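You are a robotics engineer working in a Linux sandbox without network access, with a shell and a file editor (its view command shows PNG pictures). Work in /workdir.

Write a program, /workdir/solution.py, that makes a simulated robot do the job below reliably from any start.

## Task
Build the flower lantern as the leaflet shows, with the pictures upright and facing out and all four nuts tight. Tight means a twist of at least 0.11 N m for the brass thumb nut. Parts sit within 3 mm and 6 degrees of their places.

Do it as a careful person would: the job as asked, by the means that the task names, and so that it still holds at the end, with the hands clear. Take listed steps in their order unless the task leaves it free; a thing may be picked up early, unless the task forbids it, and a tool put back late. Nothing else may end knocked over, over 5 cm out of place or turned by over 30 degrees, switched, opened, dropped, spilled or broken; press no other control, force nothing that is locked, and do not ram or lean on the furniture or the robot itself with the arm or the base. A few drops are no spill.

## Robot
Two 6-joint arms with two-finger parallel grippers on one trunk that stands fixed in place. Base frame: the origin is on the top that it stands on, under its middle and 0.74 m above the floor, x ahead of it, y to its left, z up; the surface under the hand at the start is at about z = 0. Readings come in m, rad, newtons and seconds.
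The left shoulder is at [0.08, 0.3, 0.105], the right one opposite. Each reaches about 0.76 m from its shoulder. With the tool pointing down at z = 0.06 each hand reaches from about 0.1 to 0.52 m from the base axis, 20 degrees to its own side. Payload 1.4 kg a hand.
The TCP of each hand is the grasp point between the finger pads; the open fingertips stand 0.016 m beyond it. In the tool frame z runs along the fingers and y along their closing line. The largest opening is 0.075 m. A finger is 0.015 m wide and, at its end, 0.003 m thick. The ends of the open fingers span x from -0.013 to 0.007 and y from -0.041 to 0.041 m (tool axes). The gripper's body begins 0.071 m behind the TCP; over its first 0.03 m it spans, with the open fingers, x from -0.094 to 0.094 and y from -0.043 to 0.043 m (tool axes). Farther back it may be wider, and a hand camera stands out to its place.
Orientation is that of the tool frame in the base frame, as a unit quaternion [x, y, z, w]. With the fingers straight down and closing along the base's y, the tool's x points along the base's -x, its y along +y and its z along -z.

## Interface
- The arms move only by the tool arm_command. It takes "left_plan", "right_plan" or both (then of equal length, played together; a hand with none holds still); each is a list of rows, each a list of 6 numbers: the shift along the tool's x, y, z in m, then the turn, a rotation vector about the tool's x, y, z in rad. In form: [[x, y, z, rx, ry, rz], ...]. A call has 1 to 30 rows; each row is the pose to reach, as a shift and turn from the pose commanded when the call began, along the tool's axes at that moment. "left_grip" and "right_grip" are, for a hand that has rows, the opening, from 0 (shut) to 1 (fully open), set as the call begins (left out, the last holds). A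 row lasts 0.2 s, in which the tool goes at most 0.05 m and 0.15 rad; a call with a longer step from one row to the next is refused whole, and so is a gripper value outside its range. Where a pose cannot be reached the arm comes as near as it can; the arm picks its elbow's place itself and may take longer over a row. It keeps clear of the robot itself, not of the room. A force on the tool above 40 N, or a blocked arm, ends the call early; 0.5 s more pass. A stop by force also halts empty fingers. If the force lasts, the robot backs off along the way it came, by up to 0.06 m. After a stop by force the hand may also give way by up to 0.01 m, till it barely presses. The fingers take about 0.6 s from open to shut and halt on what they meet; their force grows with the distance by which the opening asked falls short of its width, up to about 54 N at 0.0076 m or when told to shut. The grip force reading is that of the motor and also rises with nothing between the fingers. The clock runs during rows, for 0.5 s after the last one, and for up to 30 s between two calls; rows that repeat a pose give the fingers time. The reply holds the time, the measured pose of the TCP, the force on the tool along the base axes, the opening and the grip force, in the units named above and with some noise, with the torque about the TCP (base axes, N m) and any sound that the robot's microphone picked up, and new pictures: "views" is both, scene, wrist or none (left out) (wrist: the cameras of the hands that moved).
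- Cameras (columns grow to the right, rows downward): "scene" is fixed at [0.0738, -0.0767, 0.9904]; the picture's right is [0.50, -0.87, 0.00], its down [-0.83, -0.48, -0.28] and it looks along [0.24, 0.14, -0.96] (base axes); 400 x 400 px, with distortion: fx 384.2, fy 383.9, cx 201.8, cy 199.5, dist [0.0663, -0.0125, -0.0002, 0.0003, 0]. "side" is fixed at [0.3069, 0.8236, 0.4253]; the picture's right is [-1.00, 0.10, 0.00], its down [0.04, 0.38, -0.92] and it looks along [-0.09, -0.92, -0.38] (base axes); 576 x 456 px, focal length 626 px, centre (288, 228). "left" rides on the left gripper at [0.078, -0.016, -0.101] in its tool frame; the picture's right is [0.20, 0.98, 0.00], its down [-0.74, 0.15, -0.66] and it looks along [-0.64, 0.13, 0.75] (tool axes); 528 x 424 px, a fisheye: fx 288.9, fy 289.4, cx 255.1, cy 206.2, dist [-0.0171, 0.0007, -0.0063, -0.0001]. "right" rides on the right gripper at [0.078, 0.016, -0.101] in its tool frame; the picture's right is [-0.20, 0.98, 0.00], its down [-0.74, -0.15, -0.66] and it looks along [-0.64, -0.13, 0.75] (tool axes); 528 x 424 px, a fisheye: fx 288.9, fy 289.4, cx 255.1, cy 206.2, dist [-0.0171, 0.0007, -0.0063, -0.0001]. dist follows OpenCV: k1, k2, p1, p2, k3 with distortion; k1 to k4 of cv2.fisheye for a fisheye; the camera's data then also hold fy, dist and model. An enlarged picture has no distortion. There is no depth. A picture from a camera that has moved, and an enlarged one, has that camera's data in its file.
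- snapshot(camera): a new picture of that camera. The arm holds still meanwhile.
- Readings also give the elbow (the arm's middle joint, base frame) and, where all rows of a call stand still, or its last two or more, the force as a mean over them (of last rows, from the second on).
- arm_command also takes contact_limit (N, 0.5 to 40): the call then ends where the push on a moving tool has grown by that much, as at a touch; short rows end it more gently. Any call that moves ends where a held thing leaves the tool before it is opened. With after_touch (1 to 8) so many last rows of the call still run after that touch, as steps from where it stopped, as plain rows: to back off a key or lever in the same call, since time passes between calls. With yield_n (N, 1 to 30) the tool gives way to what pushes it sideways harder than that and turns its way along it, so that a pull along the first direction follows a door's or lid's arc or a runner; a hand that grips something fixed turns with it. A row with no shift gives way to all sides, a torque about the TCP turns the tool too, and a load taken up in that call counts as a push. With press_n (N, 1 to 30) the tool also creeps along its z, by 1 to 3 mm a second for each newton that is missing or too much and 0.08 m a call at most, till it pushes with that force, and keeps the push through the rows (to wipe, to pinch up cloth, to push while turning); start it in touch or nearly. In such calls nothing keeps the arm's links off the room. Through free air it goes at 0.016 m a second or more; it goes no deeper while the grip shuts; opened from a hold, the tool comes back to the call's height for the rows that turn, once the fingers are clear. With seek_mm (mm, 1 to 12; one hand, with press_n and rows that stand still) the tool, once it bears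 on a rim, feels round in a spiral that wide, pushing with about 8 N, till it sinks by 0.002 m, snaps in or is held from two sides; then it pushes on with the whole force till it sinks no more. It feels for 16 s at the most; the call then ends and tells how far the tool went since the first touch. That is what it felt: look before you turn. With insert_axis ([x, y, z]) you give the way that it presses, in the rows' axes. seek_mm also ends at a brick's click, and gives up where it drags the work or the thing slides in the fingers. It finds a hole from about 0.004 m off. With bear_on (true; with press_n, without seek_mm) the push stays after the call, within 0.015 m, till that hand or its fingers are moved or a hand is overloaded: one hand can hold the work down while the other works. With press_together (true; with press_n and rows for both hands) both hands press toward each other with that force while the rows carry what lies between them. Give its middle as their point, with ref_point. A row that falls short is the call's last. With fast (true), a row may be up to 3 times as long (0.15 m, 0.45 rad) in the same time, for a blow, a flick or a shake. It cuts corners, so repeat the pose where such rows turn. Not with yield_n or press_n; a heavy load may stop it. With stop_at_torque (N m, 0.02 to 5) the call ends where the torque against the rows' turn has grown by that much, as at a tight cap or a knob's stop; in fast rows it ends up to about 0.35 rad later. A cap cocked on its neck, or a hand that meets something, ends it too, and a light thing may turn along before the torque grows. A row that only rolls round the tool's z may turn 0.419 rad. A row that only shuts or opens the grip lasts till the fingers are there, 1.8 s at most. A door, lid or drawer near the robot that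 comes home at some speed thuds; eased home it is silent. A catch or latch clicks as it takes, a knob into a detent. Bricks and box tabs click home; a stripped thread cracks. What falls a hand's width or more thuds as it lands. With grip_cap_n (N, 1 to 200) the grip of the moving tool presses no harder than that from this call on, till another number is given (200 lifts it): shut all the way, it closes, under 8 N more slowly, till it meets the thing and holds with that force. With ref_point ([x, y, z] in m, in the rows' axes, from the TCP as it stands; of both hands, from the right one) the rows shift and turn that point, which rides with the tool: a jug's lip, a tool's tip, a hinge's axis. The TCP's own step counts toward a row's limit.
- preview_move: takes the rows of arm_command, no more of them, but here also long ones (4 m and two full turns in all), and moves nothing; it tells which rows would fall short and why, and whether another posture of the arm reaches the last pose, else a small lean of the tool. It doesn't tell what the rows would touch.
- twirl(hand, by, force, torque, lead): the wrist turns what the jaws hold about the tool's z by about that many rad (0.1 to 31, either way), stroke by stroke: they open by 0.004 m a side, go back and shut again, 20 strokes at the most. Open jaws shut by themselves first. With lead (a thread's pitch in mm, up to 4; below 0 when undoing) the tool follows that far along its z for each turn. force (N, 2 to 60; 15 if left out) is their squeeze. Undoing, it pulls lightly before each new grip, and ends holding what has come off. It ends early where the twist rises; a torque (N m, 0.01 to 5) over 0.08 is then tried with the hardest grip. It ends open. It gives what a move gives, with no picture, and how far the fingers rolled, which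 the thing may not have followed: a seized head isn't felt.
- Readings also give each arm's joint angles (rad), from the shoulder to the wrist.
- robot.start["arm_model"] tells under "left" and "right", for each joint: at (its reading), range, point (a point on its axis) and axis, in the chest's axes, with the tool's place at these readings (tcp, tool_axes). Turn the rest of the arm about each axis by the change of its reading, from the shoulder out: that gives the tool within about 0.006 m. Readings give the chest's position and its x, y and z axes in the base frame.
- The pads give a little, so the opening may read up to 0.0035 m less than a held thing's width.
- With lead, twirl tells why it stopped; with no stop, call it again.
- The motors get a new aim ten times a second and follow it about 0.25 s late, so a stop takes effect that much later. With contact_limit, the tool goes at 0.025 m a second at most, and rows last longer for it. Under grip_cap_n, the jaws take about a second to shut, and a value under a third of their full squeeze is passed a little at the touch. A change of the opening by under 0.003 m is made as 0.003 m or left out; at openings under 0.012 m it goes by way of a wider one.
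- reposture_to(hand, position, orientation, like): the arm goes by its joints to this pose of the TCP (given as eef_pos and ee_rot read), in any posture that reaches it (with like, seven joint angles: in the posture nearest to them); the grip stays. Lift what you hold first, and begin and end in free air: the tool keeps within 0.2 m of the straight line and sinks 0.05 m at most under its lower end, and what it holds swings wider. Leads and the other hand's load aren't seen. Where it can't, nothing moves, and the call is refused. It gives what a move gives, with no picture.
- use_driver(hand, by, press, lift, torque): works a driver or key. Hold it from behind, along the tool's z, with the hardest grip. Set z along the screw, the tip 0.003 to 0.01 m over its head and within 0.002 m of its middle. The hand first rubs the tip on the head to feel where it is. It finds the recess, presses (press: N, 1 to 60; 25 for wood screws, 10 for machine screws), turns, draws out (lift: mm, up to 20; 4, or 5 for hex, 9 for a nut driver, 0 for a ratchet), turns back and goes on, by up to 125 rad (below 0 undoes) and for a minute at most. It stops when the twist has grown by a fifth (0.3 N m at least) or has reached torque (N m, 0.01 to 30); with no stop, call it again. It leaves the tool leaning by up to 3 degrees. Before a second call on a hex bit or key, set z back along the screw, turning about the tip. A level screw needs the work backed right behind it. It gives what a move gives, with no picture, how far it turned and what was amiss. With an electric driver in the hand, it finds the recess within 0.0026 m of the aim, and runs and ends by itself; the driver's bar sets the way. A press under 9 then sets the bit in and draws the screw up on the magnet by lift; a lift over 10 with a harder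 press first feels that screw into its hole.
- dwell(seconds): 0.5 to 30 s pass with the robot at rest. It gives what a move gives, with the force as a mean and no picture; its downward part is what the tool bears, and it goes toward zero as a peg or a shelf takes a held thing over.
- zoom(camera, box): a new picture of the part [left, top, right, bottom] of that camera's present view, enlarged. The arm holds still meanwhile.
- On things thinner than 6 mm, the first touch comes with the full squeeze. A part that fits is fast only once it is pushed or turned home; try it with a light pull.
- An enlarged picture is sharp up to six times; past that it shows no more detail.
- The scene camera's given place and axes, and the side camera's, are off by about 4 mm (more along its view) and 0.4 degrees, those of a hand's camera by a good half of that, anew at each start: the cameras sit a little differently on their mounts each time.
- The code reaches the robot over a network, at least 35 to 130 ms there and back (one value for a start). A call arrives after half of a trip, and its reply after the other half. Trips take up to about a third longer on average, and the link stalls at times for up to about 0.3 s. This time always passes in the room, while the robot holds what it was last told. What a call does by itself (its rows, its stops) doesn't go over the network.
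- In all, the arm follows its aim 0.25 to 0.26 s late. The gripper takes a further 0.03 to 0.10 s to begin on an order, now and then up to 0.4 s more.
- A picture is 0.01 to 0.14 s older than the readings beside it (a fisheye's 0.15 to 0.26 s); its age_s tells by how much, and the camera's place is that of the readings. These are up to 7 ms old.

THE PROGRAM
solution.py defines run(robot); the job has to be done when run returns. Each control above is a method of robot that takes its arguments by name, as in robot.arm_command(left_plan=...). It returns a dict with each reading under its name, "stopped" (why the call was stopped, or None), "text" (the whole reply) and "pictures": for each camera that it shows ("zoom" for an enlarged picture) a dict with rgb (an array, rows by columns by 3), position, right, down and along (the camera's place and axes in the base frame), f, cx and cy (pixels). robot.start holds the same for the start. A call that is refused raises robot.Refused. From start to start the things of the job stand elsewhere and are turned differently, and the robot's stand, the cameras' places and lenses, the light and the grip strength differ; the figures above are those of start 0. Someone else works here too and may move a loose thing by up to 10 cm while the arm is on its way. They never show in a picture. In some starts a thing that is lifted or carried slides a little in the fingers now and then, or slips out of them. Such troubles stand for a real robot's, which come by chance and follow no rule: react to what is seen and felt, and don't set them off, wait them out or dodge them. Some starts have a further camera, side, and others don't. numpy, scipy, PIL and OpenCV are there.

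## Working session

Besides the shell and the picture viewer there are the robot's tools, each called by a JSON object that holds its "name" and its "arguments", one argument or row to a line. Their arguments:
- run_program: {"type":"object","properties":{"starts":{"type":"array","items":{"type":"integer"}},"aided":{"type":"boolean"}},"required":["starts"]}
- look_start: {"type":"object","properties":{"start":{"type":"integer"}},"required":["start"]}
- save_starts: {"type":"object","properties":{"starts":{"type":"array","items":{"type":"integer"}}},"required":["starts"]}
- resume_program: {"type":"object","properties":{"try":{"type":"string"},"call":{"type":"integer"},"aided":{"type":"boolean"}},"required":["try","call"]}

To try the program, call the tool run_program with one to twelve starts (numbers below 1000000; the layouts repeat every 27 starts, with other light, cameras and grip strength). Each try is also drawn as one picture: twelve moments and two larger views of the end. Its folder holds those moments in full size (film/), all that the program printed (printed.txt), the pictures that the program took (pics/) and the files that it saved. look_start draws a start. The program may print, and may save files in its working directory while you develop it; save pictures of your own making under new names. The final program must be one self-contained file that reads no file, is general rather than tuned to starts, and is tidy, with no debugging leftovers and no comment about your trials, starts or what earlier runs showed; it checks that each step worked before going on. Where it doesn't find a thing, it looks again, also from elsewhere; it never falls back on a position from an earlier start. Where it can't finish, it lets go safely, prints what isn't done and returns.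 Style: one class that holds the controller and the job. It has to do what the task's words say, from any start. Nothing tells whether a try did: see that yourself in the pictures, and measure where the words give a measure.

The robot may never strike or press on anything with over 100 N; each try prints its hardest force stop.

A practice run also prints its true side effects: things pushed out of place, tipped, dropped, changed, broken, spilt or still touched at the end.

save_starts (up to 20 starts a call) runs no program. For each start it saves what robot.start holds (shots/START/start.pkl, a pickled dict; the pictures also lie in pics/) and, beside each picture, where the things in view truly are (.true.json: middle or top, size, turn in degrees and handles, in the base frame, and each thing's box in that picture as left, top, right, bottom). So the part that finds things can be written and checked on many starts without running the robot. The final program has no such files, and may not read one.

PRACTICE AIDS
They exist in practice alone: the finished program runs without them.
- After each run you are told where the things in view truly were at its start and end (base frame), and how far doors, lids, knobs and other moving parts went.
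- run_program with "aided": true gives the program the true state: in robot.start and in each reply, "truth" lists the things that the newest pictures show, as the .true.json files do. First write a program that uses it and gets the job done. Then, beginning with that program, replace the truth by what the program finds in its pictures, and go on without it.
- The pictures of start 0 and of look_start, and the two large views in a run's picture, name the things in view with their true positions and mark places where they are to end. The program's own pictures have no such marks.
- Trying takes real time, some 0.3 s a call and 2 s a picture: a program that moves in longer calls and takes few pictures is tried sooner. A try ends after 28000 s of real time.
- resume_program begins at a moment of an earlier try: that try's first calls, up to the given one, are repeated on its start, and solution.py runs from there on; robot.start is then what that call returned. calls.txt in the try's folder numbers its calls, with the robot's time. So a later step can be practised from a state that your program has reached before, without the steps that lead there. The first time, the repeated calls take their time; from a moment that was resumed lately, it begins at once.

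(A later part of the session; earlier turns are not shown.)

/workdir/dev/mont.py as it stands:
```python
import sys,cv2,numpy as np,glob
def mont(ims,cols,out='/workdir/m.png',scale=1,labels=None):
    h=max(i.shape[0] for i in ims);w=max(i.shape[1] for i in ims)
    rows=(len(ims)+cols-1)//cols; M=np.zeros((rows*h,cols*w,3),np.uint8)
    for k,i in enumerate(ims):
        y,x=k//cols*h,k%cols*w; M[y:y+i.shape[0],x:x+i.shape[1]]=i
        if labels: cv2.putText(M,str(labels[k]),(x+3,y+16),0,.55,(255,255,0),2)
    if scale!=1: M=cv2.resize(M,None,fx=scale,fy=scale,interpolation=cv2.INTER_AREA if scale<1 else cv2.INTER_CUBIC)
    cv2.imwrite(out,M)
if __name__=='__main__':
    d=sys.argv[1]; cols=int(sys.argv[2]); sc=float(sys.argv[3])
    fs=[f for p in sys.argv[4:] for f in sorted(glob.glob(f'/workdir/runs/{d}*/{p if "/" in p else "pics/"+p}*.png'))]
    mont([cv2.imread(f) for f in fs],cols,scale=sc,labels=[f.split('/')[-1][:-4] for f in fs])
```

```bash
cd /workdir; ls; ls dev; cat dev/kin.py; cat dev/basic.py; cat dev/mk.sh
```

```text
__pycache__
dev
lay.py
m.png
m2.png
m3.png
pics
runs
shots
solution.py
start0
basic.py
cal.pkl
cal.py
cal2.py
e1.py
e2.py
e3.py
kin.py
mk.sh
mont.py
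off.py
p0_head.py
p2_see.py
pic.py
show.py
t1.py
t2.py
t3.py
vis0.py
vis1.py
import numpy as np
from scipy.spatial.transform import Rotation as Rot
SIDE={'left':1.0,'right':-1.0}
LO=np.array([-2.583,-1.5359,0.0349,-1.5359,0.0349,-2.0595]); HI=np.array([3.019,2.0595,3.0543,1.5359,3.1067,2.0595])
L1,L2,BEND,L4,L5,OFF=0.264,np.hypot(.245,.06),np.arctan2(.06,.245),0.074,0.1662,0.044
def rot(v): return Rot.from_rotvec(v).as_matrix()
def Rx(a): return rot([a,0,0])
def Ry(a): return rot([0,a,0])
def Rz(a): return rot([0,0,a])
def pose(R,p):
    T=np.eye(4);T[:3,:3]=R;T[:3,3]=p;return T
def fk(hand,q,all=False):
    s=SIDE[hand]
    R=Rz(-s*q[0]); p=np.array([.06,.3*s,.105])+R@[.02,0,0]; P=[p]
    p=p+R@Ry(q[1])@[0,0,L1]; P.append(p)
    p=p+R@Ry(q[1]+q[2]-BEND)@[0,0,L2]; P.append(p)
    R=R@Ry(q[1]+q[2]+q[3]); p=p+R@[0,0,L4]; P.append(p)
    R=R@Rx(-s*(q[4]-np.pi/2))@Rz(-s*q[5])
    T=pose(R,p+R@[OFF,0,L5])
    return (T,P) if all else T
def ik(hand,T):
    s=SIDE[hand]; R=T[:3,:3]
    w=T[:3,3]-R@[OFF,0,L5]-[.06,.3*s,.105]
    a=np.arctan2(w[1],w[0]); M=Rz(-a)@R; z=M[:,2]
    pitch=np.arctan2(z[0],z[2])%(2*np.pi); b=-np.arcsin(np.clip(z[1],-1,1))
    N=Rx(-b)@Ry(-pitch)@M; c=np.arctan2(N[1,0],N[0,0])
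    r=np.hypot(w[0],w[1])-.02-L4*np.sin(pitch); h=w[2]-L4*np.cos(pitch)
    k=(r*r+h*h-L1*L1-L2*L2)/(2*L1*L2)
    if abs(k)>1: return None
    e=np.arccos(k); q2=np.arctan2(r,h)-np.arctan2(L2*np.sin(e),L1+L2*np.cos(e)); q3=e+BEND
    return np.array([-s*a,q2,q3,pitch-q2-q3,np.pi/2-s*b,-s*c])
def margin(q): return -9 if q is None else min((q-LO).min(),(HI-q).min())
def tool(p,az,tilt):
    "az: heading of the tool's -x when level; tilt: fingers lean toward the heading"
    return pose(Rz(az)@Ry(np.pi-tilt),p)
if __name__=='__main__':
    import pickle
    for s in (0,6,10):
        d=pickle.load(open(f'../shots/{s}/start.pkl','rb'))
        for h in SIDE:
            m=d['arm_model'][h]; q=np.delete(m['at'],2); T=fk(h,q)
            print(h,np.round(T[:3,3]-[0,0,.105]-m['tcp'],4),np.round(np.abs(T[:3,:3].T-m['tool_axes']).max(),4),np.round(ik(h,T)-q,6))
    for rel in (0,45,90):
      print('heading off radial',rel)
      for tilt in (0,10,20,30,45,60):
        row=[]
        for r in np.arange(.1,.62,.04):
            zs=[z for z in np.arange(0,.5,.002) if margin(ik('left',tool([.06+r,.3,z],np.radians(rel),np.radians(tilt))))>0]
            row.append(f'{max(zs):.3f}' if zs else '  -  ')
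        print(tilt,' '.join(row))
    print('r ',' '.join(f'{r:.3f}' for r in np.arange(.1,.62,.04)))
import pickle,time,cv2
class Bot:
    def __init__(s,robot):
        s.r=robot; s.last=dict(robot.start); s.log=[]; s.cmd={h:s.meas(h) for h in SIDE}; s.n=0
    def q(s,h): return np.delete(s.last[h+'_joint angles'],2)
    def meas(s,h): return pose(Rot.from_quat(s.last[h+'_ee_rot']).as_matrix(),s.last[h+'_eef_pos'])
    def call(s,name,tag='',**k):
        t=time.time(); r=getattr(s.r,name)(**k); s.n+=1
        s.last.update(r)
        s.log.append(dict(n=s.n,name=name,tag=tag,cmd={h:c.copy() for h,c in s.cmd.items()},dt=time.time()-t,k={a:b for a,b in k.items() if 'plan' not in a},
            r={a:(b if a!='pictures' else {c:{x:y for x,y in p.items() if x!='rgb'} for c,p in b.items()}) for a,b in s.last.items() if a!='arm_model'}))
        return r
    def repo(s,h,T):
        s.cmd[h]=T.copy()
        return s.call('reposture_to',hand=h,position=T[:3,3].tolist(),orientation=Rot.from_matrix(T[:3,:3]).as_quat().tolist())
    def go(s,h,T,step=.03,hold=0,grip=None,tag='',**k):
        D=np.linalg.inv(s.cmd[h])@T; v=np.r_[D[:3,3],Rot.from_matrix(D[:3,:3]).as_rotvec()]
        n=int(max(1,np.ceil(np.linalg.norm(v[:3])/step),np.ceil(np.linalg.norm(v[3:])/.12)))
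        rows=[(v*(i+1)/n).tolist() for i in range(n)]+[v.tolist()]*hold
        s.cmd[h]=T.copy(); k[h+'_plan']=rows
        if grip is not None: k[h+'_grip']=grip
        return s.call('arm_command',tag=tag,**k)
    def save(s): pickle.dump(s.log,open('log.pkl','wb'))
    def jgo(s,h,T,hold=0,grip=None,tag='',**k):
        a,b=ik(h,s.cmd[h]),ik(h,T); n=1
        while True:
            P=[fk(h,a+(b-a)*i/n) for i in range(n+1)]
            if all(np.linalg.norm(x[:3,3]-y[:3,3])<.045 and Rot.from_matrix(x[:3,:3].T@y[:3,:3]).magnitude()<.14 for x,y in zip(P,P[1:])): break
            n+=1
        P=P[1:]+[P[-1]]*hold
        while P:
            Q,P=P[:30],P[30:]; I=np.linalg.inv(s.cmd[h])
            k[h+'_plan']=[np.r_[(I@X)[:3,3],Rot.from_matrix((I@X)[:3,:3]).as_rotvec()].tolist() for X in Q]
            if grip is not None: k[h+'_grip']=grip
            s.cmd[h]=Q[-1].copy(); r=s.call('arm_command',tag=tag,**k)
        return r
    def zoom(s,cam,box,tag=''):
        r=s.call('zoom',tag=tag,camera=cam,box=box); p=r['pictures']['zoom']
        s.log[-1]['pic']=dict(p,rgb=cv2.imencode('.png',np.ascontiguousarray(p['rgb']))[1]); return p
    def zat(s,cam,P,r,tag=''):
        if cam in SIDE:
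            p=Pic(s.r.start['pictures'][cam]); t=s.r.start
            T0=pose(Rot.from_quat(t[cam+'_ee_rot']).as_matrix(),t[cam+'_eef_pos']); p.T=s.meas(cam)@np.linalg.inv(T0)@p.T
            p.T=p.T@pose(np.eye(3),0); p.T[:3,:3]=Ry(-.055 if cam=='left' else -.02)@p.T[:3,:3]
        else: p=Pic(s.r.start['pictures'][cam])
        uv=p.proj(np.array(P)); h=r*p.f[0]/np.linalg.norm(p.T[:3,3]-P)
        try: return s.zoom(cam,[float(uv[0]-h),float(uv[1]-h),float(uv[0]+h),float(uv[1]+h)],tag)
        except s.r.Refused as e: print(tag,uv,h,e)
#!/bin/bash
cd /workdir/dev; (sed '/^if __name__/,$d' kin.py; cat basic.py $@) > ../solution.py
python3 -m py_compile ../solution.py
```

```bash
cd /workdir; cat dev/p0_head.py; cat dev/p2_see.py; cat dev/off.py; cat dev/t3.py
```

```text
"""Builds the flower lantern: candle, posts, panels, top frame, nuts, roof.

The arms' readings are degrees off, so each hand camera is located on the grid of the cutting mat, and an
error model of each arm is learnt from that as the job goes on. Parts are located by fitting their edges in
enlarged pictures. All poses are 4 x 4 matrices in the base frame; a part's origin is the middle of its foot.
"""
import itertools
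from types import SimpleNamespace as Record

import cv2
import numpy as np
from scipy import ndimage
from scipy.spatial import ConvexHull
from scipy.spatial.transform import Rotation

MM, DEG = 1e-3, np.pi / 180
X, Y, Z = np.eye(3)
HANDS = {"left": 1.0, "right": -1.0}

# The arm: shoulder, link lengths, joint ranges, and the gripper's offset from its roll axis.
FOOT, SHOULDER = np.array([0.06, 0.3, 0.105]), 0.02
UPPER, FORE, BEND = 0.264, np.hypot(0.245, 0.06), np.arctan2(0.06, 0.245)
WRIST, TOOL = 0.074, np.array([0.044, 0.0, 0.1662])
Q_MIN = np.array([-2.583, -1.5359, 0.0349, -1.5359, 0.0349, -2.0595])
Q_MAX = np.array([3.019, 2.0595, 3.0543, 1.5359, 3.1067, 2.0595])
FULL_OPENING, FINGER_END = 0.075, 0.016

# The mat, and the lines of its grid that are printed half a millimetre off the pitch.
MAT_HALF, MAT_TOP, PITCH = np.array([0.14, 0.30]), 0.009, 0.02
ODD_LINES = ([-1, 6], [])

# The kit.
DIM = dict(
    BASE=0.13, PLATE=0.02, POCKET=0.021, RECESS=0.0205, SPAN=0.09, ROD=0.0025, ROD_TOP=0.135, THREAD=0.118,
    POST=0.018, POST_H=0.102, GROOVE=0.005, CORE=0.009, BORE=0.003,
    PANEL=0.079, PANEL_T=0.003, PANEL_H=0.095,
    FRAME=0.12, FRAME_T=0.008, WINDOW=0.056, HOLE=0.0035,
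    NUT=0.0089, NUT_H=0.014, NUT_FLAT=0.0075, NUT_CH=0.013, COLLAR=0.005, COLLAR_H=0.004, NUT_BORE=0.0025,
    CANDLE=0.019, CANDLE_H=0.042,
    ROOF=0.066, LIP=0.054, LIP_H=0.006, EAVES=0.009, DOME=0.03, KNOB=0.008, KNOB_FOOT=0.029, ROOF_H=0.041)
globals().update(DIM)


def turn(vector):
    return cv2.Rodrigues(np.array(vector, float))[0]


def pose(position=(0, 0, 0), rotation=None):
    matrix = np.eye(4)
    matrix[:3, 3] = position
    if rotation is not None:
        matrix[:3, :3] = turn(rotation) if np.ndim(rotation) == 1 else rotation
    return matrix


def inverse(a):
    return pose(-a[:3, 3] @ a[:3, :3], a[:3, :3].T)


def place(a, points):
    return np.asarray(points, float) @ a[:3, :3].T + a[:3, 3]


def nudge(a, step):
    """Shifts a pose and turns it about its own origin, both along the base axes."""
    return pose(a[:3, 3] + step[:3], turn(step[3:]) @ a[:3, :3])


def gap(a, b):
    """The step that nudges pose a onto pose b."""
    return np.r_[b[:3, 3] - a[:3, 3], Rotation.from_matrix(b[:3, :3] @ a[:3, :3].T).as_rotvec()]


def unit(v):
    return v / (np.linalg.norm(v, axis=-1, keepdims=True) + 1e-12)


def wrap(angle, period=2 * np.pi):
    return (angle + period / 2) % period - period / 2


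def yaw_of(a):
    return np.arctan2(a[1, 0] - a[0, 1], a[0, 0] + a[1, 1])


def tilt_of(a):
    return np.arccos(np.clip(a[2, 2], -1, 1))


def spread(shift, angle, axes=None):
    """The covariance of a pose from standard deviations along and about the given axes."""
    axes = np.kron(np.eye(2), np.eye(3) if axes is None else axes[:3, :3])
    return axes @ np.diag(np.r_[np.ones(3) * shift, np.ones(3) * angle] ** 2) @ axes.T


def square(side, at=(0, 0), other=None):
    return np.array([[1, 1], [-1, 1], [-1, -1], [1, -1]]) * [side / 2, (other or side) / 2] + at


def circle(radius, at=(0, 0), count=24):
    angles = np.arange(count) * 2 * np.pi / count
    return np.c_[np.cos(angles), np.sin(angles)] * radius + at


def prism(polygon, z0, z1):
    return np.array([[*corner, z] for corner in polygon for z in (z0, z1)])


def solid(corners):
    """The planes of the convex hull of some corners."""
    return np.unique(ConvexHull(corners).equations.round(6), axis=0)


def edge(a, b, face_a, face_b, rounding=0.0, spacing=0.004):
    """Samples of an edge between two faces: point, tangent, both normals and the rounding radius."""
    a, b = np.array(a, float), np.array(b, float)
    count = int(np.linalg.norm(b - a) / spacing + 0.37) + 1
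    return [np.r_[a + (b - a) * (i + 0.5) / count, unit(b - a), face_a, face_b, rounding] for i in range(count)]


def rim(polygon, z, face=Z, wall=True, rounding=0.0, spacing=0.004):
    """The edges round a level face; without a wall, they show only where the face does."""
    rows = []
    for a, b in zip(polygon, np.roll(polygon, -1, axis=0)):
        side = unit(np.cross([*(b - a), 0], Z))
        rows += edge([*a, z], [*b, z], face, side if wall else face, rounding, spacing)
    return rows


def block(polygon, z0, z1, rounding=0.0, spacing=0.004):
    """All edges of an upright prism."""
    rows = rim(polygon, z1, Z, True, rounding, spacing) + rim(polygon, z0, -Z, True, rounding, spacing)
    for a, b, c in zip(np.roll(polygon, 1, axis=0), polygon, np.roll(polygon, -1, axis=0)):
        sides = unit(np.cross([[*(b - a), 0], [*(c - b), 0]], Z))
        rows += edge([*b, z0], [*b, z1], *sides, rounding, spacing)
    return rows


def barrel(radius, z0, z1, at=(0, 0), spacing=0.004):
    """The two outlines of an upright cylinder: its axis, rounded by its radius."""
    return [row for side in (1, -1) for row in edge([*at, z0], [*at, z1], 0 * Z, side * Z, radius, spacing)]


def kit_shapes():
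    """For each kind of part: its edge samples and the convex solids that it fills."""
    rods = square(SPAN)
    base = block(square(BASE), 0, PLATE, 0.4 * MM, 0.008) + rim(circle(RECESS), PLATE, wall=False, spacing=1)
    for at in rods:
        base += rim(square(POCKET, at), PLATE, wall=False, spacing=0.006)
        base += barrel(ROD, THREAD + MM, ROD_TOP - 2 * MM, at, 0.002) + barrel(ROD, PLATE + 0.01, THREAD, at, 0.012)
        base += rim(circle(ROD - MM, at, 8), ROD_TOP, wall=False)

    post = rim(circle(BORE, count=12), POST_H, wall=False)
    far, near, core = POST / 2, GROOVE / 2, CORE / 2
    for quarter in range(4):
        r = turn(Z * quarter * np.pi / 2)
        u, v = r[:, 0], r[:, 1]
        post += edge(far * (u + v), far * (u + v) + POST_H * Z, u, v, 0.5 * MM, 0.006)
        for side in (v, -v):
            lip, corner = far * u + near * side, far * (u + side)
            post += edge(lip, lip + POST_H * Z, u, u, 0.0, 0.01)
            post += edge(lip, corner, u, -Z, 0.5 * MM, 0.002)
            post += edge(lip + POST_H * Z, corner + POST_H * Z, u, Z, 0.5 * MM, 0.002)
            post += edge(lip + POST_H * Z, core * u + near * side + POST_H * Z, Z, Z, 0.0, 0.003)
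        post += edge(core * u - near * v + POST_H * Z, core * u + near * v + POST_H * Z, Z, Z, 0.0, 0.003)

    frame = block(square(FRAME), 0, FRAME_T, 0.4 * MM, 0.006) + rim(square(WINDOW), FRAME_T, wall=False, spacing=0.006)
    for at in rods:
        frame += rim(circle(HOLE, at, 12), FRAME_T, wall=False)
    arm, width = (FRAME + WINDOW) / 4, (FRAME - WINDOW) / 2
    bars = [square(width, (s * arm, 0), FRAME) for s in (1, -1)] + [square(FRAME, (0, s * arm), width) for s in (1, -1)]

    nut = rim(circle(NUT_FLAT), NUT_H, wall=False) + rim(circle(NUT_BORE, count=16), NUT_H, wall=False)
    nut += rim(circle(NUT), NUT_CH) + rim(circle(NUT), COLLAR_H, -Z) + barrel(NUT, COLLAR_H, NUT_CH, spacing=0.0015)
    nut += rim(circle(NUT_BORE, count=16), 0, -Z, wall=False) + rim(circle(COLLAR), 0, -Z, wall=False)

    candle = rim(circle(CANDLE, count=32), CANDLE_H, rounding=1.5 * MM) + rim(circle(CANDLE, count=32), 0, -Z, rounding=MM)
    candle += barrel(CANDLE, 0.003, CANDLE_H - 0.003, spacing=0.003)

    roof = rim(square(ROOF), EAVES, rounding=0.4 * MM) + rim(square(ROOF), LIP_H, -Z, rounding=0.4 * MM)
    roof += rim(circle(KNOB), ROOF_H, rounding=1.5 * MM) + barrel(KNOB, KNOB_FOOT + MM, ROOF_H - 2 * MM, spacing=0.0015)

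    sheet = square(PANEL, other=PANEL_T)
    parts = dict(
        base=(base, [prism(square(BASE), 0, PLATE)] + [prism(circle(ROD, at, 6), PLATE, ROD_TOP) for at in rods]),
        post=(post, [prism(square(POST), 0, POST_H)]),
        panel=(block(sheet, 0, PANEL_H, 0.2 * MM), [prism(sheet, 0, PANEL_H)]),
        frame=(frame, [prism(bar, 0, FRAME_T) for bar in bars]),
        nut=(nut, [prism(circle(NUT, count=10), COLLAR_H, NUT_H), prism(circle(COLLAR, count=6), 0, COLLAR_H)]),
        candle=(candle, [prism(circle(CANDLE, count=10), 0, CANDLE_H), prism(square(0.008), CANDLE_H, 0.061)]),
        roof=(roof, [np.r_[prism(square(ROOF), LIP_H, EAVES), prism(square(LIP), 0, MM), prism(square(0.02), 0.02, 0.023)],
                     prism(circle(KNOB, count=8), 0.023, ROOF_H)]))
    return {kind: Record(edges=np.array(rows), corners=bodies, solids=[solid(body) for body in bodies])
            for kind, (rows, bodies) in parts.items()}


SHAPES = kit_shapes()


class LanternBuilder:
    """The controller of both arms, and the job."""

    # ------------------------------------------------------------------ cameras

    @staticmethod
    def make_view(camera, picture):
        u, _, vt = np.linalg.svd(np.array([picture["right"], picture["down"], picture["along"]], float).T)
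        read = pose(picture["position"], u @ vt)
        rgb = cv2.GaussianBlur(np.asarray(picture["rgb"], np.float32), (0, 0), 0.8)
        return Record(camera=camera, rgb=rgb, read=read, pose=read, model=picture.get("model"),
                      dist=picture.get("dist"), f=np.array([picture["f"], picture.get("fy", picture["f"])]),
                      c=np.array([picture["cx"], picture["cy"]]) - 0.5, size=np.array(rgb.shape[1::-1]),
                      fields={}, blockers=[])

    @staticmethod
    def project(view, points):
        p = (np.asarray(points, float) - view.pose[:3, 3]) @ view.pose[:3, :3]
        if view.model == "fisheye":
            angle = np.arctan2(np.linalg.norm(p[..., :2], axis=-1), p[..., 2])[..., None]
            return unit(p[..., :2]) * angle * (1 + view.dist[0] * angle ** 2) * view.f + view.c
        flat = p[..., :2] / np.maximum(p[..., 2:], 1e-4)
        if view.model:
            flat = flat * (1 + view.dist[0] * np.minimum((flat ** 2).sum(-1, keepdims=True), 1))
        return flat * view.f + view.c

    @staticmethod
    def rays(view, pixels):
        """The directions, in the camera's axes, of pixels of an enlarged picture."""
        flat = (np.asarray(pixels, float) - view.c) / view.f
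        return unit(np.concatenate([flat, np.ones_like(flat[..., :1])], -1))

    def on_level(self, view, pixels, z):
        rays = self.rays(view, pixels) @ view.pose[:3, :3].T
        return view.pose[:3, 3] + rays * (z - view.pose[2, 3]) / np.minimum(rays[..., 2:], -1e-3)

    @staticmethod
    def sample(image, pixels):
        pixels = np.asarray(pixels, np.float32)
        return cv2.remap(image, pixels if pixels.ndim == 3 else pixels[None], None, cv2.INTER_LINEAR,
                         borderMode=cv2.BORDER_REPLICATE)

    @staticmethod
    def is_green(rgb):
        r, g, b = np.moveaxis(rgb + 4, -1, 0)
        return (g > 1.2 * r) & (g > 1.02 * b) & (b > 0.85 * r)

    # ------------------------------------------------------------------ a camera's place, from the mat's grid

    def grid_points(self, view):
        """Rays to points on the grid's lines, and for each the mat's axis that its line crosses."""
        green = self.is_green(cv2.GaussianBlur(view.rgb, (0, 0), 1.0))
        green = cv2.erode(green.astype(np.uint8), np.ones((5, 5), np.uint8), borderValue=0)
        rows, columns = np.nonzero(green[::6, ::6])
        pixels, axes = [np.zeros((0, 2))], [np.zeros(0, int)]
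        seen = place(inverse(self.mat), self.on_level(view, np.c_[columns, rows] * 6, MAT_TOP))[:, :2]
        seen = seen[(abs(seen) < MAT_HALF + 0.03).all(1)]
        if len(seen) > 30 and np.ptp(seen, axis=0).min() > 0.01:
            grey, step = np.log(view.rgb.sum(-1) + 20), 0.4 * MM
            for axis in (0, 1):
                def pixel(a, b):
                    return self.project(view, self.mat[:3, 3] + a[..., None] * self.mat[:3, axis]
                                        + b[..., None] * self.mat[:3, 1 - axis]).astype(np.float32)
                across = np.arange(seen[:, axis].min(), seen[:, axis].max(), step)
                along = np.arange(seen[:, 1 - axis].min(), seen[:, 1 - axis].max(), MM)
                flat = pixel(*np.meshgrid(across, along))
                free = cv2.erode(cv2.remap(green, flat, None, cv2.INTER_NEAREST), np.ones((7, 11), np.uint8),
                                 borderValue=0)[::4] > 0
                level = cv2.blur(self.sample(grey, flat), (1, 7))[::4]
                level = ndimage.gaussian_filter1d(level, 1.3, axis=1)
                left, right = level - np.roll(level, 4, 1), level - np.roll(level, -4, 1)
                ridge = left + right
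                i, j = np.nonzero((free & (np.minimum(left, right) > 0.012)
                                   & (ridge == cv2.dilate(ridge, np.ones((1, 41), np.uint8))))[:, 1:-1])
                a, b, c = ridge[i, j], ridge[i, j + 1], ridge[i, j + 2]
                pixels.append(pixel(across[j + 1] + 0.5 * step * (a - c) / np.minimum(a - 2 * b + c, -1e-6), along[::4][i]))
                axes.append(np.full(len(i), axis))
        return self.rays(view, np.concatenate(pixels)), np.concatenate(axes)

    def grid_misfit(self, camera, rays, axes):
        """How far each grid point lies from its line, the change of that with the camera's pose, and its range."""
        directions, across = rays @ camera[:3, :3].T, self.mat[:3, :3].T[axes]
        reach = directions * (camera[2, 3] - MAT_TOP) / np.maximum(-directions[:, 2:], 1e-3)
        coordinate = ((camera[:3, 3] + reach - self.mat[:3, 3]) * across).sum(1)
        line = np.floor(coordinate / PITCH)
        odd = np.where(axes == 0, np.isin(line, ODD_LINES[0]), np.isin(line, ODD_LINES[1]))
        slope = across - np.outer((directions * across).sum(1) / np.minimum(directions[:, 2], -1e-3), Z)
        return (coordinate - (line + 0.5) * PITCH + odd * 0.48 * MM, np.c_[slope, np.cross(reach, slope)],
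                np.linalg.norm(reach, axis=1) * np.linalg.norm(slope, axis=1))

    def fit_grid(self, view, prior):
        """The camera's pose that puts the grid points on the lines, with its information matrix; or None."""
        rays, axes = self.grid_points(view)
        if min(np.sum(axes == 0), np.sum(axes == 1)) < 8 or len(axes) < 40:
            return None
        some = self.rng.permutation(len(axes))[:240]
        misfit, slope, _ = self.grid_misfit(view.pose, rays[some], axes[some])
        member = np.eye(2)[axes[some]]
        slope = slope - member @ (member.T @ slope / (member.sum(0)[:, None] + 1e-9))
        wide = np.sqrt(np.mean(np.diag(slope @ prior @ slope.T))) > 0.8 * MM
        steps = self.rng.normal(size=(6000 if wide else 1, 6)) @ np.linalg.cholesky(prior).T
        steps[0] = 0
        phase = ((misfit + steps @ slope.T) * 2 * np.pi / PITCH).astype(np.float32)
        order = np.argsort(-np.hypot(np.cos(phase) @ member, np.sin(phase) @ member).sum(1))
        best, hold = None, np.linalg.inv(prior) / 25
        for step in steps[order[:4]]:
            camera = nudge(view.pose, step)
            wave = np.exp(2j * np.pi * self.grid_misfit(camera, rays, axes)[0] / PITCH) @ np.eye(2)[axes]
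            camera[:3, 3] -= self.mat[:3, :2] @ np.angle(wave) * PITCH / (2 * np.pi)
            for width in np.array([3, 2, 1.5, 1, 0.7, 0.5, 0.4, 0.3, 0.3]) * MM:
                misfit, slope, distance = self.grid_misfit(camera, rays, axes)
                noise = np.hypot(0.25 * distance / view.f[0], 0.05 * MM)
                weight = (1 + (misfit / np.maximum(width, 2 * noise)) ** 2) ** -2 / noise ** 2
                information = slope.T @ (slope * weight[:, None])
                camera = nudge(camera, -np.linalg.solve(information + hold, slope.T @ (weight * misfit)))
            share = np.mean(abs(misfit) < np.minimum(3 * noise, 1.2 * MM))
            if share > 0.6 and (best is None or share > best.share):
                best = Record(pose=camera, information=information / 4, share=share)
        if best:
            lines = np.round((best.pose[:3, 3] - view.pose[:3, 3]) @ self.mat[:3, :2] / PITCH)
            best.pose[:3, 3] -= self.mat[:3, :2] @ lines * PITCH
        return best

    # ------------------------------------------------------------------ a part's place, from its edges

    @staticmethod
    def hidden(eye, points, blockers, margin=0.4 * MM):
        """Which points lie behind or in one of the blockers: pairs of a pose and the planes of a solid."""
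        covered = np.zeros(len(points), bool)
        for at, planes in blockers:
            normals = planes[:, :3] @ at[:3, :3].T
            start = normals @ (eye - at[:3, 3]) + planes[:, 3] - margin
            rate = (points - eye) @ normals.T + 1e-12
            cut = -start / rate
            enter, leave = np.where(rate < 0, cut, 0).max(1), np.where(rate > 0, cut, 9).min(1)
            covered |= (enter < leave) & (leave > 0) & (enter < 1 - 2.5 * MM / np.linalg.norm(points - eye, axis=1))
        return covered

    def outline(self, view, edges, at, blockers=None):
        """A shape's edge samples in a view: which show, their pixels, normals and motion with the pose."""
        eye, axes = view.pose[:3, 3], at[:3, :3].T
        points, along, face_a, face_b = place(at, edges[:, :3]), *(edges[:, i:i + 3] @ axes for i in (3, 6, 9))
        sight = eye - points
        sees_a, sees_b = [(unit(sight) * face).sum(1) for face in (face_a, face_b)]
        is_barrel, outward = ~edges[:, 6:9].any(1), unit(np.cross(along, sight))
        sign = np.where(is_barrel, edges[:, 11], np.sign((outward * (face_a + face_b)).sum(1)))
        bulge = np.where((~is_barrel & (np.minimum(sees_a, sees_b) > 0))[:, None], unit(face_a + face_b), outward * sign[:, None])
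        points = points + edges[:, 12:] * (bulge - (face_a + face_b) * ~is_barrel[:, None])
        pixels = self.project(view, points)
        local = (points - eye) @ view.pose[:3, :3]
        depth = np.maximum(local[:, 2], 1e-3)
        shift = (view.pose[:3, :2].T - (local[:, :2] / depth[:, None])[..., None] * view.pose[:3, 2]) * (view.f[0] / depth)[:, None, None]
        tangent = (shift @ along[..., None])[..., 0]
        scale = view.f[0] / depth
        shows = ((is_barrel | (np.maximum(sees_a, sees_b) > 0.1)) & (depth > 0.02) & (np.linalg.norm(tangent, axis=1) > 0.25 * scale)
                 & (pixels > 3).all(1) & (pixels < view.size - 4).all(1))
        if blockers and shows.any():
            shows[shows] = ~self.hidden(eye, points[shows], blockers)
        return Record(shows=shows, points=points, pixels=pixels, normals=unit(tangent[:, ::-1] * [1, -1]), scale=scale,
                      motion=np.concatenate([shift, np.cross((points - at[:3, 3])[:, None], shift)], -1))

    @staticmethod
    def edge_field(view, blur):
        """Thin edges as vectors of twice their direction, blurred so that a clear edge still peaks at about 1."""
        if 0 not in view.fields:
            dx, dy = [cv2.Sobel(view.rgb, cv2.CV_32F, i, 1 - i) / 8 for i in (1, 0)]
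            tensor = cv2.GaussianBlur(np.dstack([(dx * dx - dy * dy).sum(-1), (2 * dx * dy).sum(-1)]), (0, 0), 0.8)
            size = np.sqrt(np.hypot(tensor[..., 0], tensor[..., 1])) + 1e-6
            angle = 0.5 * np.arctan2(tensor[..., 1], tensor[..., 0])
            here = np.dstack(np.meshgrid(*[np.arange(n, dtype=np.float32) for n in view.size]))
            across = np.dstack([np.cos(angle), np.sin(angle)])
            crest = np.all([size >= cv2.remap(size, here + s * across, None, cv2.INTER_LINEAR) for s in (1, -1)], axis=0)
            view.grain = float(np.median(size))
            floor = 3.5 * view.grain + 0.008 * view.rgb.sum(-1)
            view.fields[0] = tensor * (crest / (size ** 2 + floor ** 2))[..., None]
        if blur not in view.fields:
            field = cv2.GaussianBlur(view.fields[0], (0, 0), blur) * 2.5 * blur
            view.fields[blur] = field / np.maximum(np.hypot(field[..., :1], field[..., 1:]), 1)
        return view.fields[blur]

    def search(self, views, edges, at, prior, blockers):
        """The pose within the prior whose edges meet the most edges in the pictures, by annealed sampling."""
        root, seen = np.linalg.cholesky(prior), []
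        for view, blocking in zip(views, blockers):
            line = self.outline(view, edges, at, blocking)
            some = self.rng.permutation(np.flatnonzero(line.shows))[:220]
            if len(some) > 5:
                (nx, ny), motion = line.normals[some].T, line.motion[some] @ root
                seen.append((view, line.pixels[some], motion, np.c_[nx * nx - ny * ny, 2 * nx * ny].astype(np.float32),
                             np.sqrt((motion ** 2).sum((1, 2)).mean())))
        if not seen:
            return at
        kept, width, widest = np.zeros((1, 6)), 1.3, max(entry[4] for entry in seen)
        while True:
            count = 1500 if len(kept) == 1 else 500
            draws = np.r_[kept, kept[self.rng.integers(len(kept), size=count)] + width * self.rng.normal(size=(count, 6))]
            score = 0
            for view, pixels, motion, double, extent in seen:
                field = self.edge_field(view, min((1.2, 2.0, 3.5, 6.0), key=lambda b: abs(b - 0.25 * width * extent)))
                moved = pixels + (draws @ motion.reshape(-1, 6).T).reshape(len(draws), -1, 2)
                score = score + np.maximum((self.sample(field, moved) * double).sum(-1), 0).sum(1)
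            score = score / sum(len(entry[1]) for entry in seen) - 0.004 * (draws ** 2).sum(1)
            kept, width = draws[np.argsort(-score)[:25]], width * 0.55
            if width * widest < 1.0:
                return nudge(at, root @ kept[0])

    def match(self, view, line, reach):
        """For the samples that show: the offset in pixels to the nearest clear edge, and how clear it is."""
        self.edge_field(view, 0)
        pixels, normals = line.pixels[line.shows], line.normals[line.shows]
        offsets = np.arange(-reach - 2, reach + 2.1, 0.5)
        track = pixels[:, None] + offsets[:, None] * normals[:, None]
        rows = [self.sample(view.rgb, track + s * normals[:, None, ::-1] * [1, -1]) for s in (-1.5, 0, 1.5)]
        profile = sum(rows) / 3
        across = np.linalg.norm(profile[:, 3:] - profile[:, :-3], axis=-1) / 1.5
        along = np.linalg.norm(rows[0] - rows[2], axis=-1)[:, 2:-1] / 3
        floor = 2.5 * view.grain + 0.005 * profile.sum(-1)[:, 2:-1]
        clear = (across ** 2 / (across ** 2 + floor ** 2) * (across > 1.5 * along))[:, 1:-1]
        a, b, c = across[:, :-2], across[:, 1:-1], across[:, 2:]
        where = offsets[2:-3] + 0.25 + 0.25 * (a - c) / np.minimum(a - 2 * b + c, -1e-6)
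        peak = (b >= a) & (b > c) & (b > 0.25 * b.max(1, keepdims=True))
        pick = np.arange(len(b)), np.argmax(peak * clear * np.exp(-0.5 * np.minimum((where / reach) ** 2, 50)), axis=1)
        return np.clip(where[pick], -20, 20), (peak * clear)[pick]

    def fit_edges(self, views, edges, at, prior, blockers, coarse=True):
        """Fits a shape's pose to the pictures: the pose, its covariance and the share of its edges that were met."""
        mean, hold = at, np.linalg.inv(prior)
        if coarse:
            at = self.search(views, edges, at, prior, blockers)
        showing = [self.outline(view, edges, at, blocking).shows for view, blocking in zip(views, blockers)]
        for reach in (4.0, 3.0, 2.5, 2.0, 2.0, 2.0):
            information, pull, met = hold.copy(), hold @ gap(at, mean), [np.zeros(0)]
            for view, shows in zip(views, showing):
                line = self.outline(view, edges, at)
                line.shows &= shows
                if line.shows.any():
                    offset, clear = self.match(view, line, reach)
                    noise = np.hypot(0.35, 0.08 * MM * line.scale[line.shows])
                    weight = clear ** 2 / (1 + (offset / (0.75 * reach * noise)) ** 2) ** 2 / (2 * noise) ** 2
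                    slope = (line.normals[line.shows, None] @ line.motion[line.shows])[:, 0]
                    information += slope.T @ (slope * weight[:, None])
                    pull += slope.T @ (weight * offset)
                    met.append((clear > 0.4) & (abs(offset) < 0.4 + 1.6 * noise))
            at = nudge(at, np.linalg.solve(information, pull))
        met = np.concatenate(met)
        return Record(pose=at, cov=np.linalg.inv(information), count=len(met), share=met.sum() / max(len(met), 12))

"offline helpers"
import sys,pickle,glob,numpy as np,cv2,types,time
from mont import mont
np.set_printoptions(precision=2,suppress=True,linewidth=200)
def build(*files):
    m=types.ModuleType('sol'); exec(compile(''.join(open('/workdir/dev/'+f).read() for f in files),'sol','exec'),m.__dict__); return m
def logpics(run):
    for e in pickle.load(open(glob.glob(f'/workdir/runs/{run}/log.pkl')[0],'rb')):
        if 'pic' in e: yield e,dict(e['pic'],rgb=cv2.imdecode(e['pic']['rgb'],1))
def draw(B,view,items,up=1):
    im=np.clip(view.rgb*1.3,0,255).astype(np.uint8)[...,::-1].copy()
    if up!=1: im=cv2.resize(im,None,fx=up,fy=up,interpolation=cv2.INTER_CUBIC)
    for edges,at,bl in items:
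        l=B.outline(view,edges,at,bl)
        if not l.shows.any(): continue
        o,c=B.match(view,l,2.)
        for p,n,ok in zip((l.pixels[l.shows]+.5)*up-.5,l.normals[l.shows],(c>.4)&(abs(o)<1.3)):
            t=n[::-1]*[1,-1]*1.5
            cv2.line(im,tuple(((p-t)*16).astype(int)),tuple(((p+t)*16).astype(int)),(255,255,0) if ok else (0,0,255),1,cv2.LINE_AA,4)
    return im[::-1,::-1].copy() if view.camera in ('left','right') else im
from off import *
S=build('p0_head.py','p2_see.py'); globals().update({k:v for k,v in vars(S).items() if k[0]!='_'})
B=S.LanternBuilder(); B.rng=np.random.default_rng(0); B.mat=pose([.315,.1,.009])
things=[('base',pose([.315,.1,.009])),('frame',pose([.375,-.06,.018])),('candle',pose([.344,-.179,.009])),('roof',pose([.099,-.082,0],Z*15*DEG))]
things+=[('post',pose([.219+.064*i,.225,.009])) for i in range(4)]+[('panel',pose([.2195+.064*i,.325,.009],turn(Y*3*DEG)@turn(Z*np.pi/2))) for i in range(4)]
things+=[('nut',pose([x,y,.009])) for x,y in ((.422,.052),(.24,-.116),(.229,.04),(.224,-.065))]
def blockers(i): return [(T,s) for j,(k,T) in enumerate(things) if j!=i for s in S.SHAPES[k].solids]+[(things[i][1],s) for s in S.SHAPES[things[i][0]].solids[1:] if 0]
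if __name__=='__main__':
  V=[]
  for run in ('007*','005_start3','005_start30'):
    for e,p in logpics(run):
        cam=e['k']['camera']
        if 'rep' in e['tag'] or cam=='side' or 'own' in e['tag']: continue
        v=B.make_view(cam,p); v.tag=e['tag']; v.run=run
        if cam in HANDS: v.pose=nudge(v.pose,np.r_[[-5e-3,6e-3,-4e-3],np.array([.6,-3.2,-1.4])*DEG] if cam=='left' else np.r_[[-3e-3,-6e-3,-3e-3],np.array([-.9,-1.1,.5])*DEG])
        t=time.time(); g=B.fit_grid(v,spread(.003,.012))
        if not g: print(run,v.tag,'no grid'); continue
        v.g=g; d=gap(v.pose,g.pose); v.pose=g.pose; v.sd=np.sqrt(np.diag(np.linalg.inv(g.information))); V.append(v)
        if run=='007*': print(v.tag,d[:3]*1e3,d[3:]/DEG,round(g.share,2),v.sd[:3]*1e3,round(time.time()-t,2))
  # grid table
  off=np.zeros((2,40)); G=[(v.pose,)+B.grid_points(v)+(v.f[0],) for v in V]; G=[list(g) for g in G]; S.ODD_LINES=([],[])
  for it in range(30):
    num=np.zeros((2,40));den=np.zeros((2,40))
    for g in G:
        T,rays,ax,f=g; r,J,dist=B.grid_misfit(T,rays,ax); d=rays@T[:3,:3].T; P=T[:3,3]+d*(T[2,3]-.009)/-d[:,2:]-B.mat[:3,3]
        i=np.clip(np.floor(P[np.arange(len(d)),ax]/.02).astype(int)+20,0,39); r=r-off[ax,i]; sig=np.hypot(.25*dist/f,5e-5); W=1/(1+(r/np.maximum(5e-4,2*sig))**2)**2/sig**2
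        e=-np.linalg.solve(J.T@(J*W[:,None])+np.eye(6),J.T@(W*r)); g[0]=nudge(T,e); r=r+J@e
        np.add.at(num,(ax,i),W*r); np.add.at(den,(ax,i),W)
    off+=1.5*num/np.maximum(den,1e8)
  print({i-20:round(o*1e3,2) for i,o in enumerate(off[0].tolist()) if o}); print({i-20:round(o*1e3,2) for i,o in enumerate(off[1].tolist()) if o})
```

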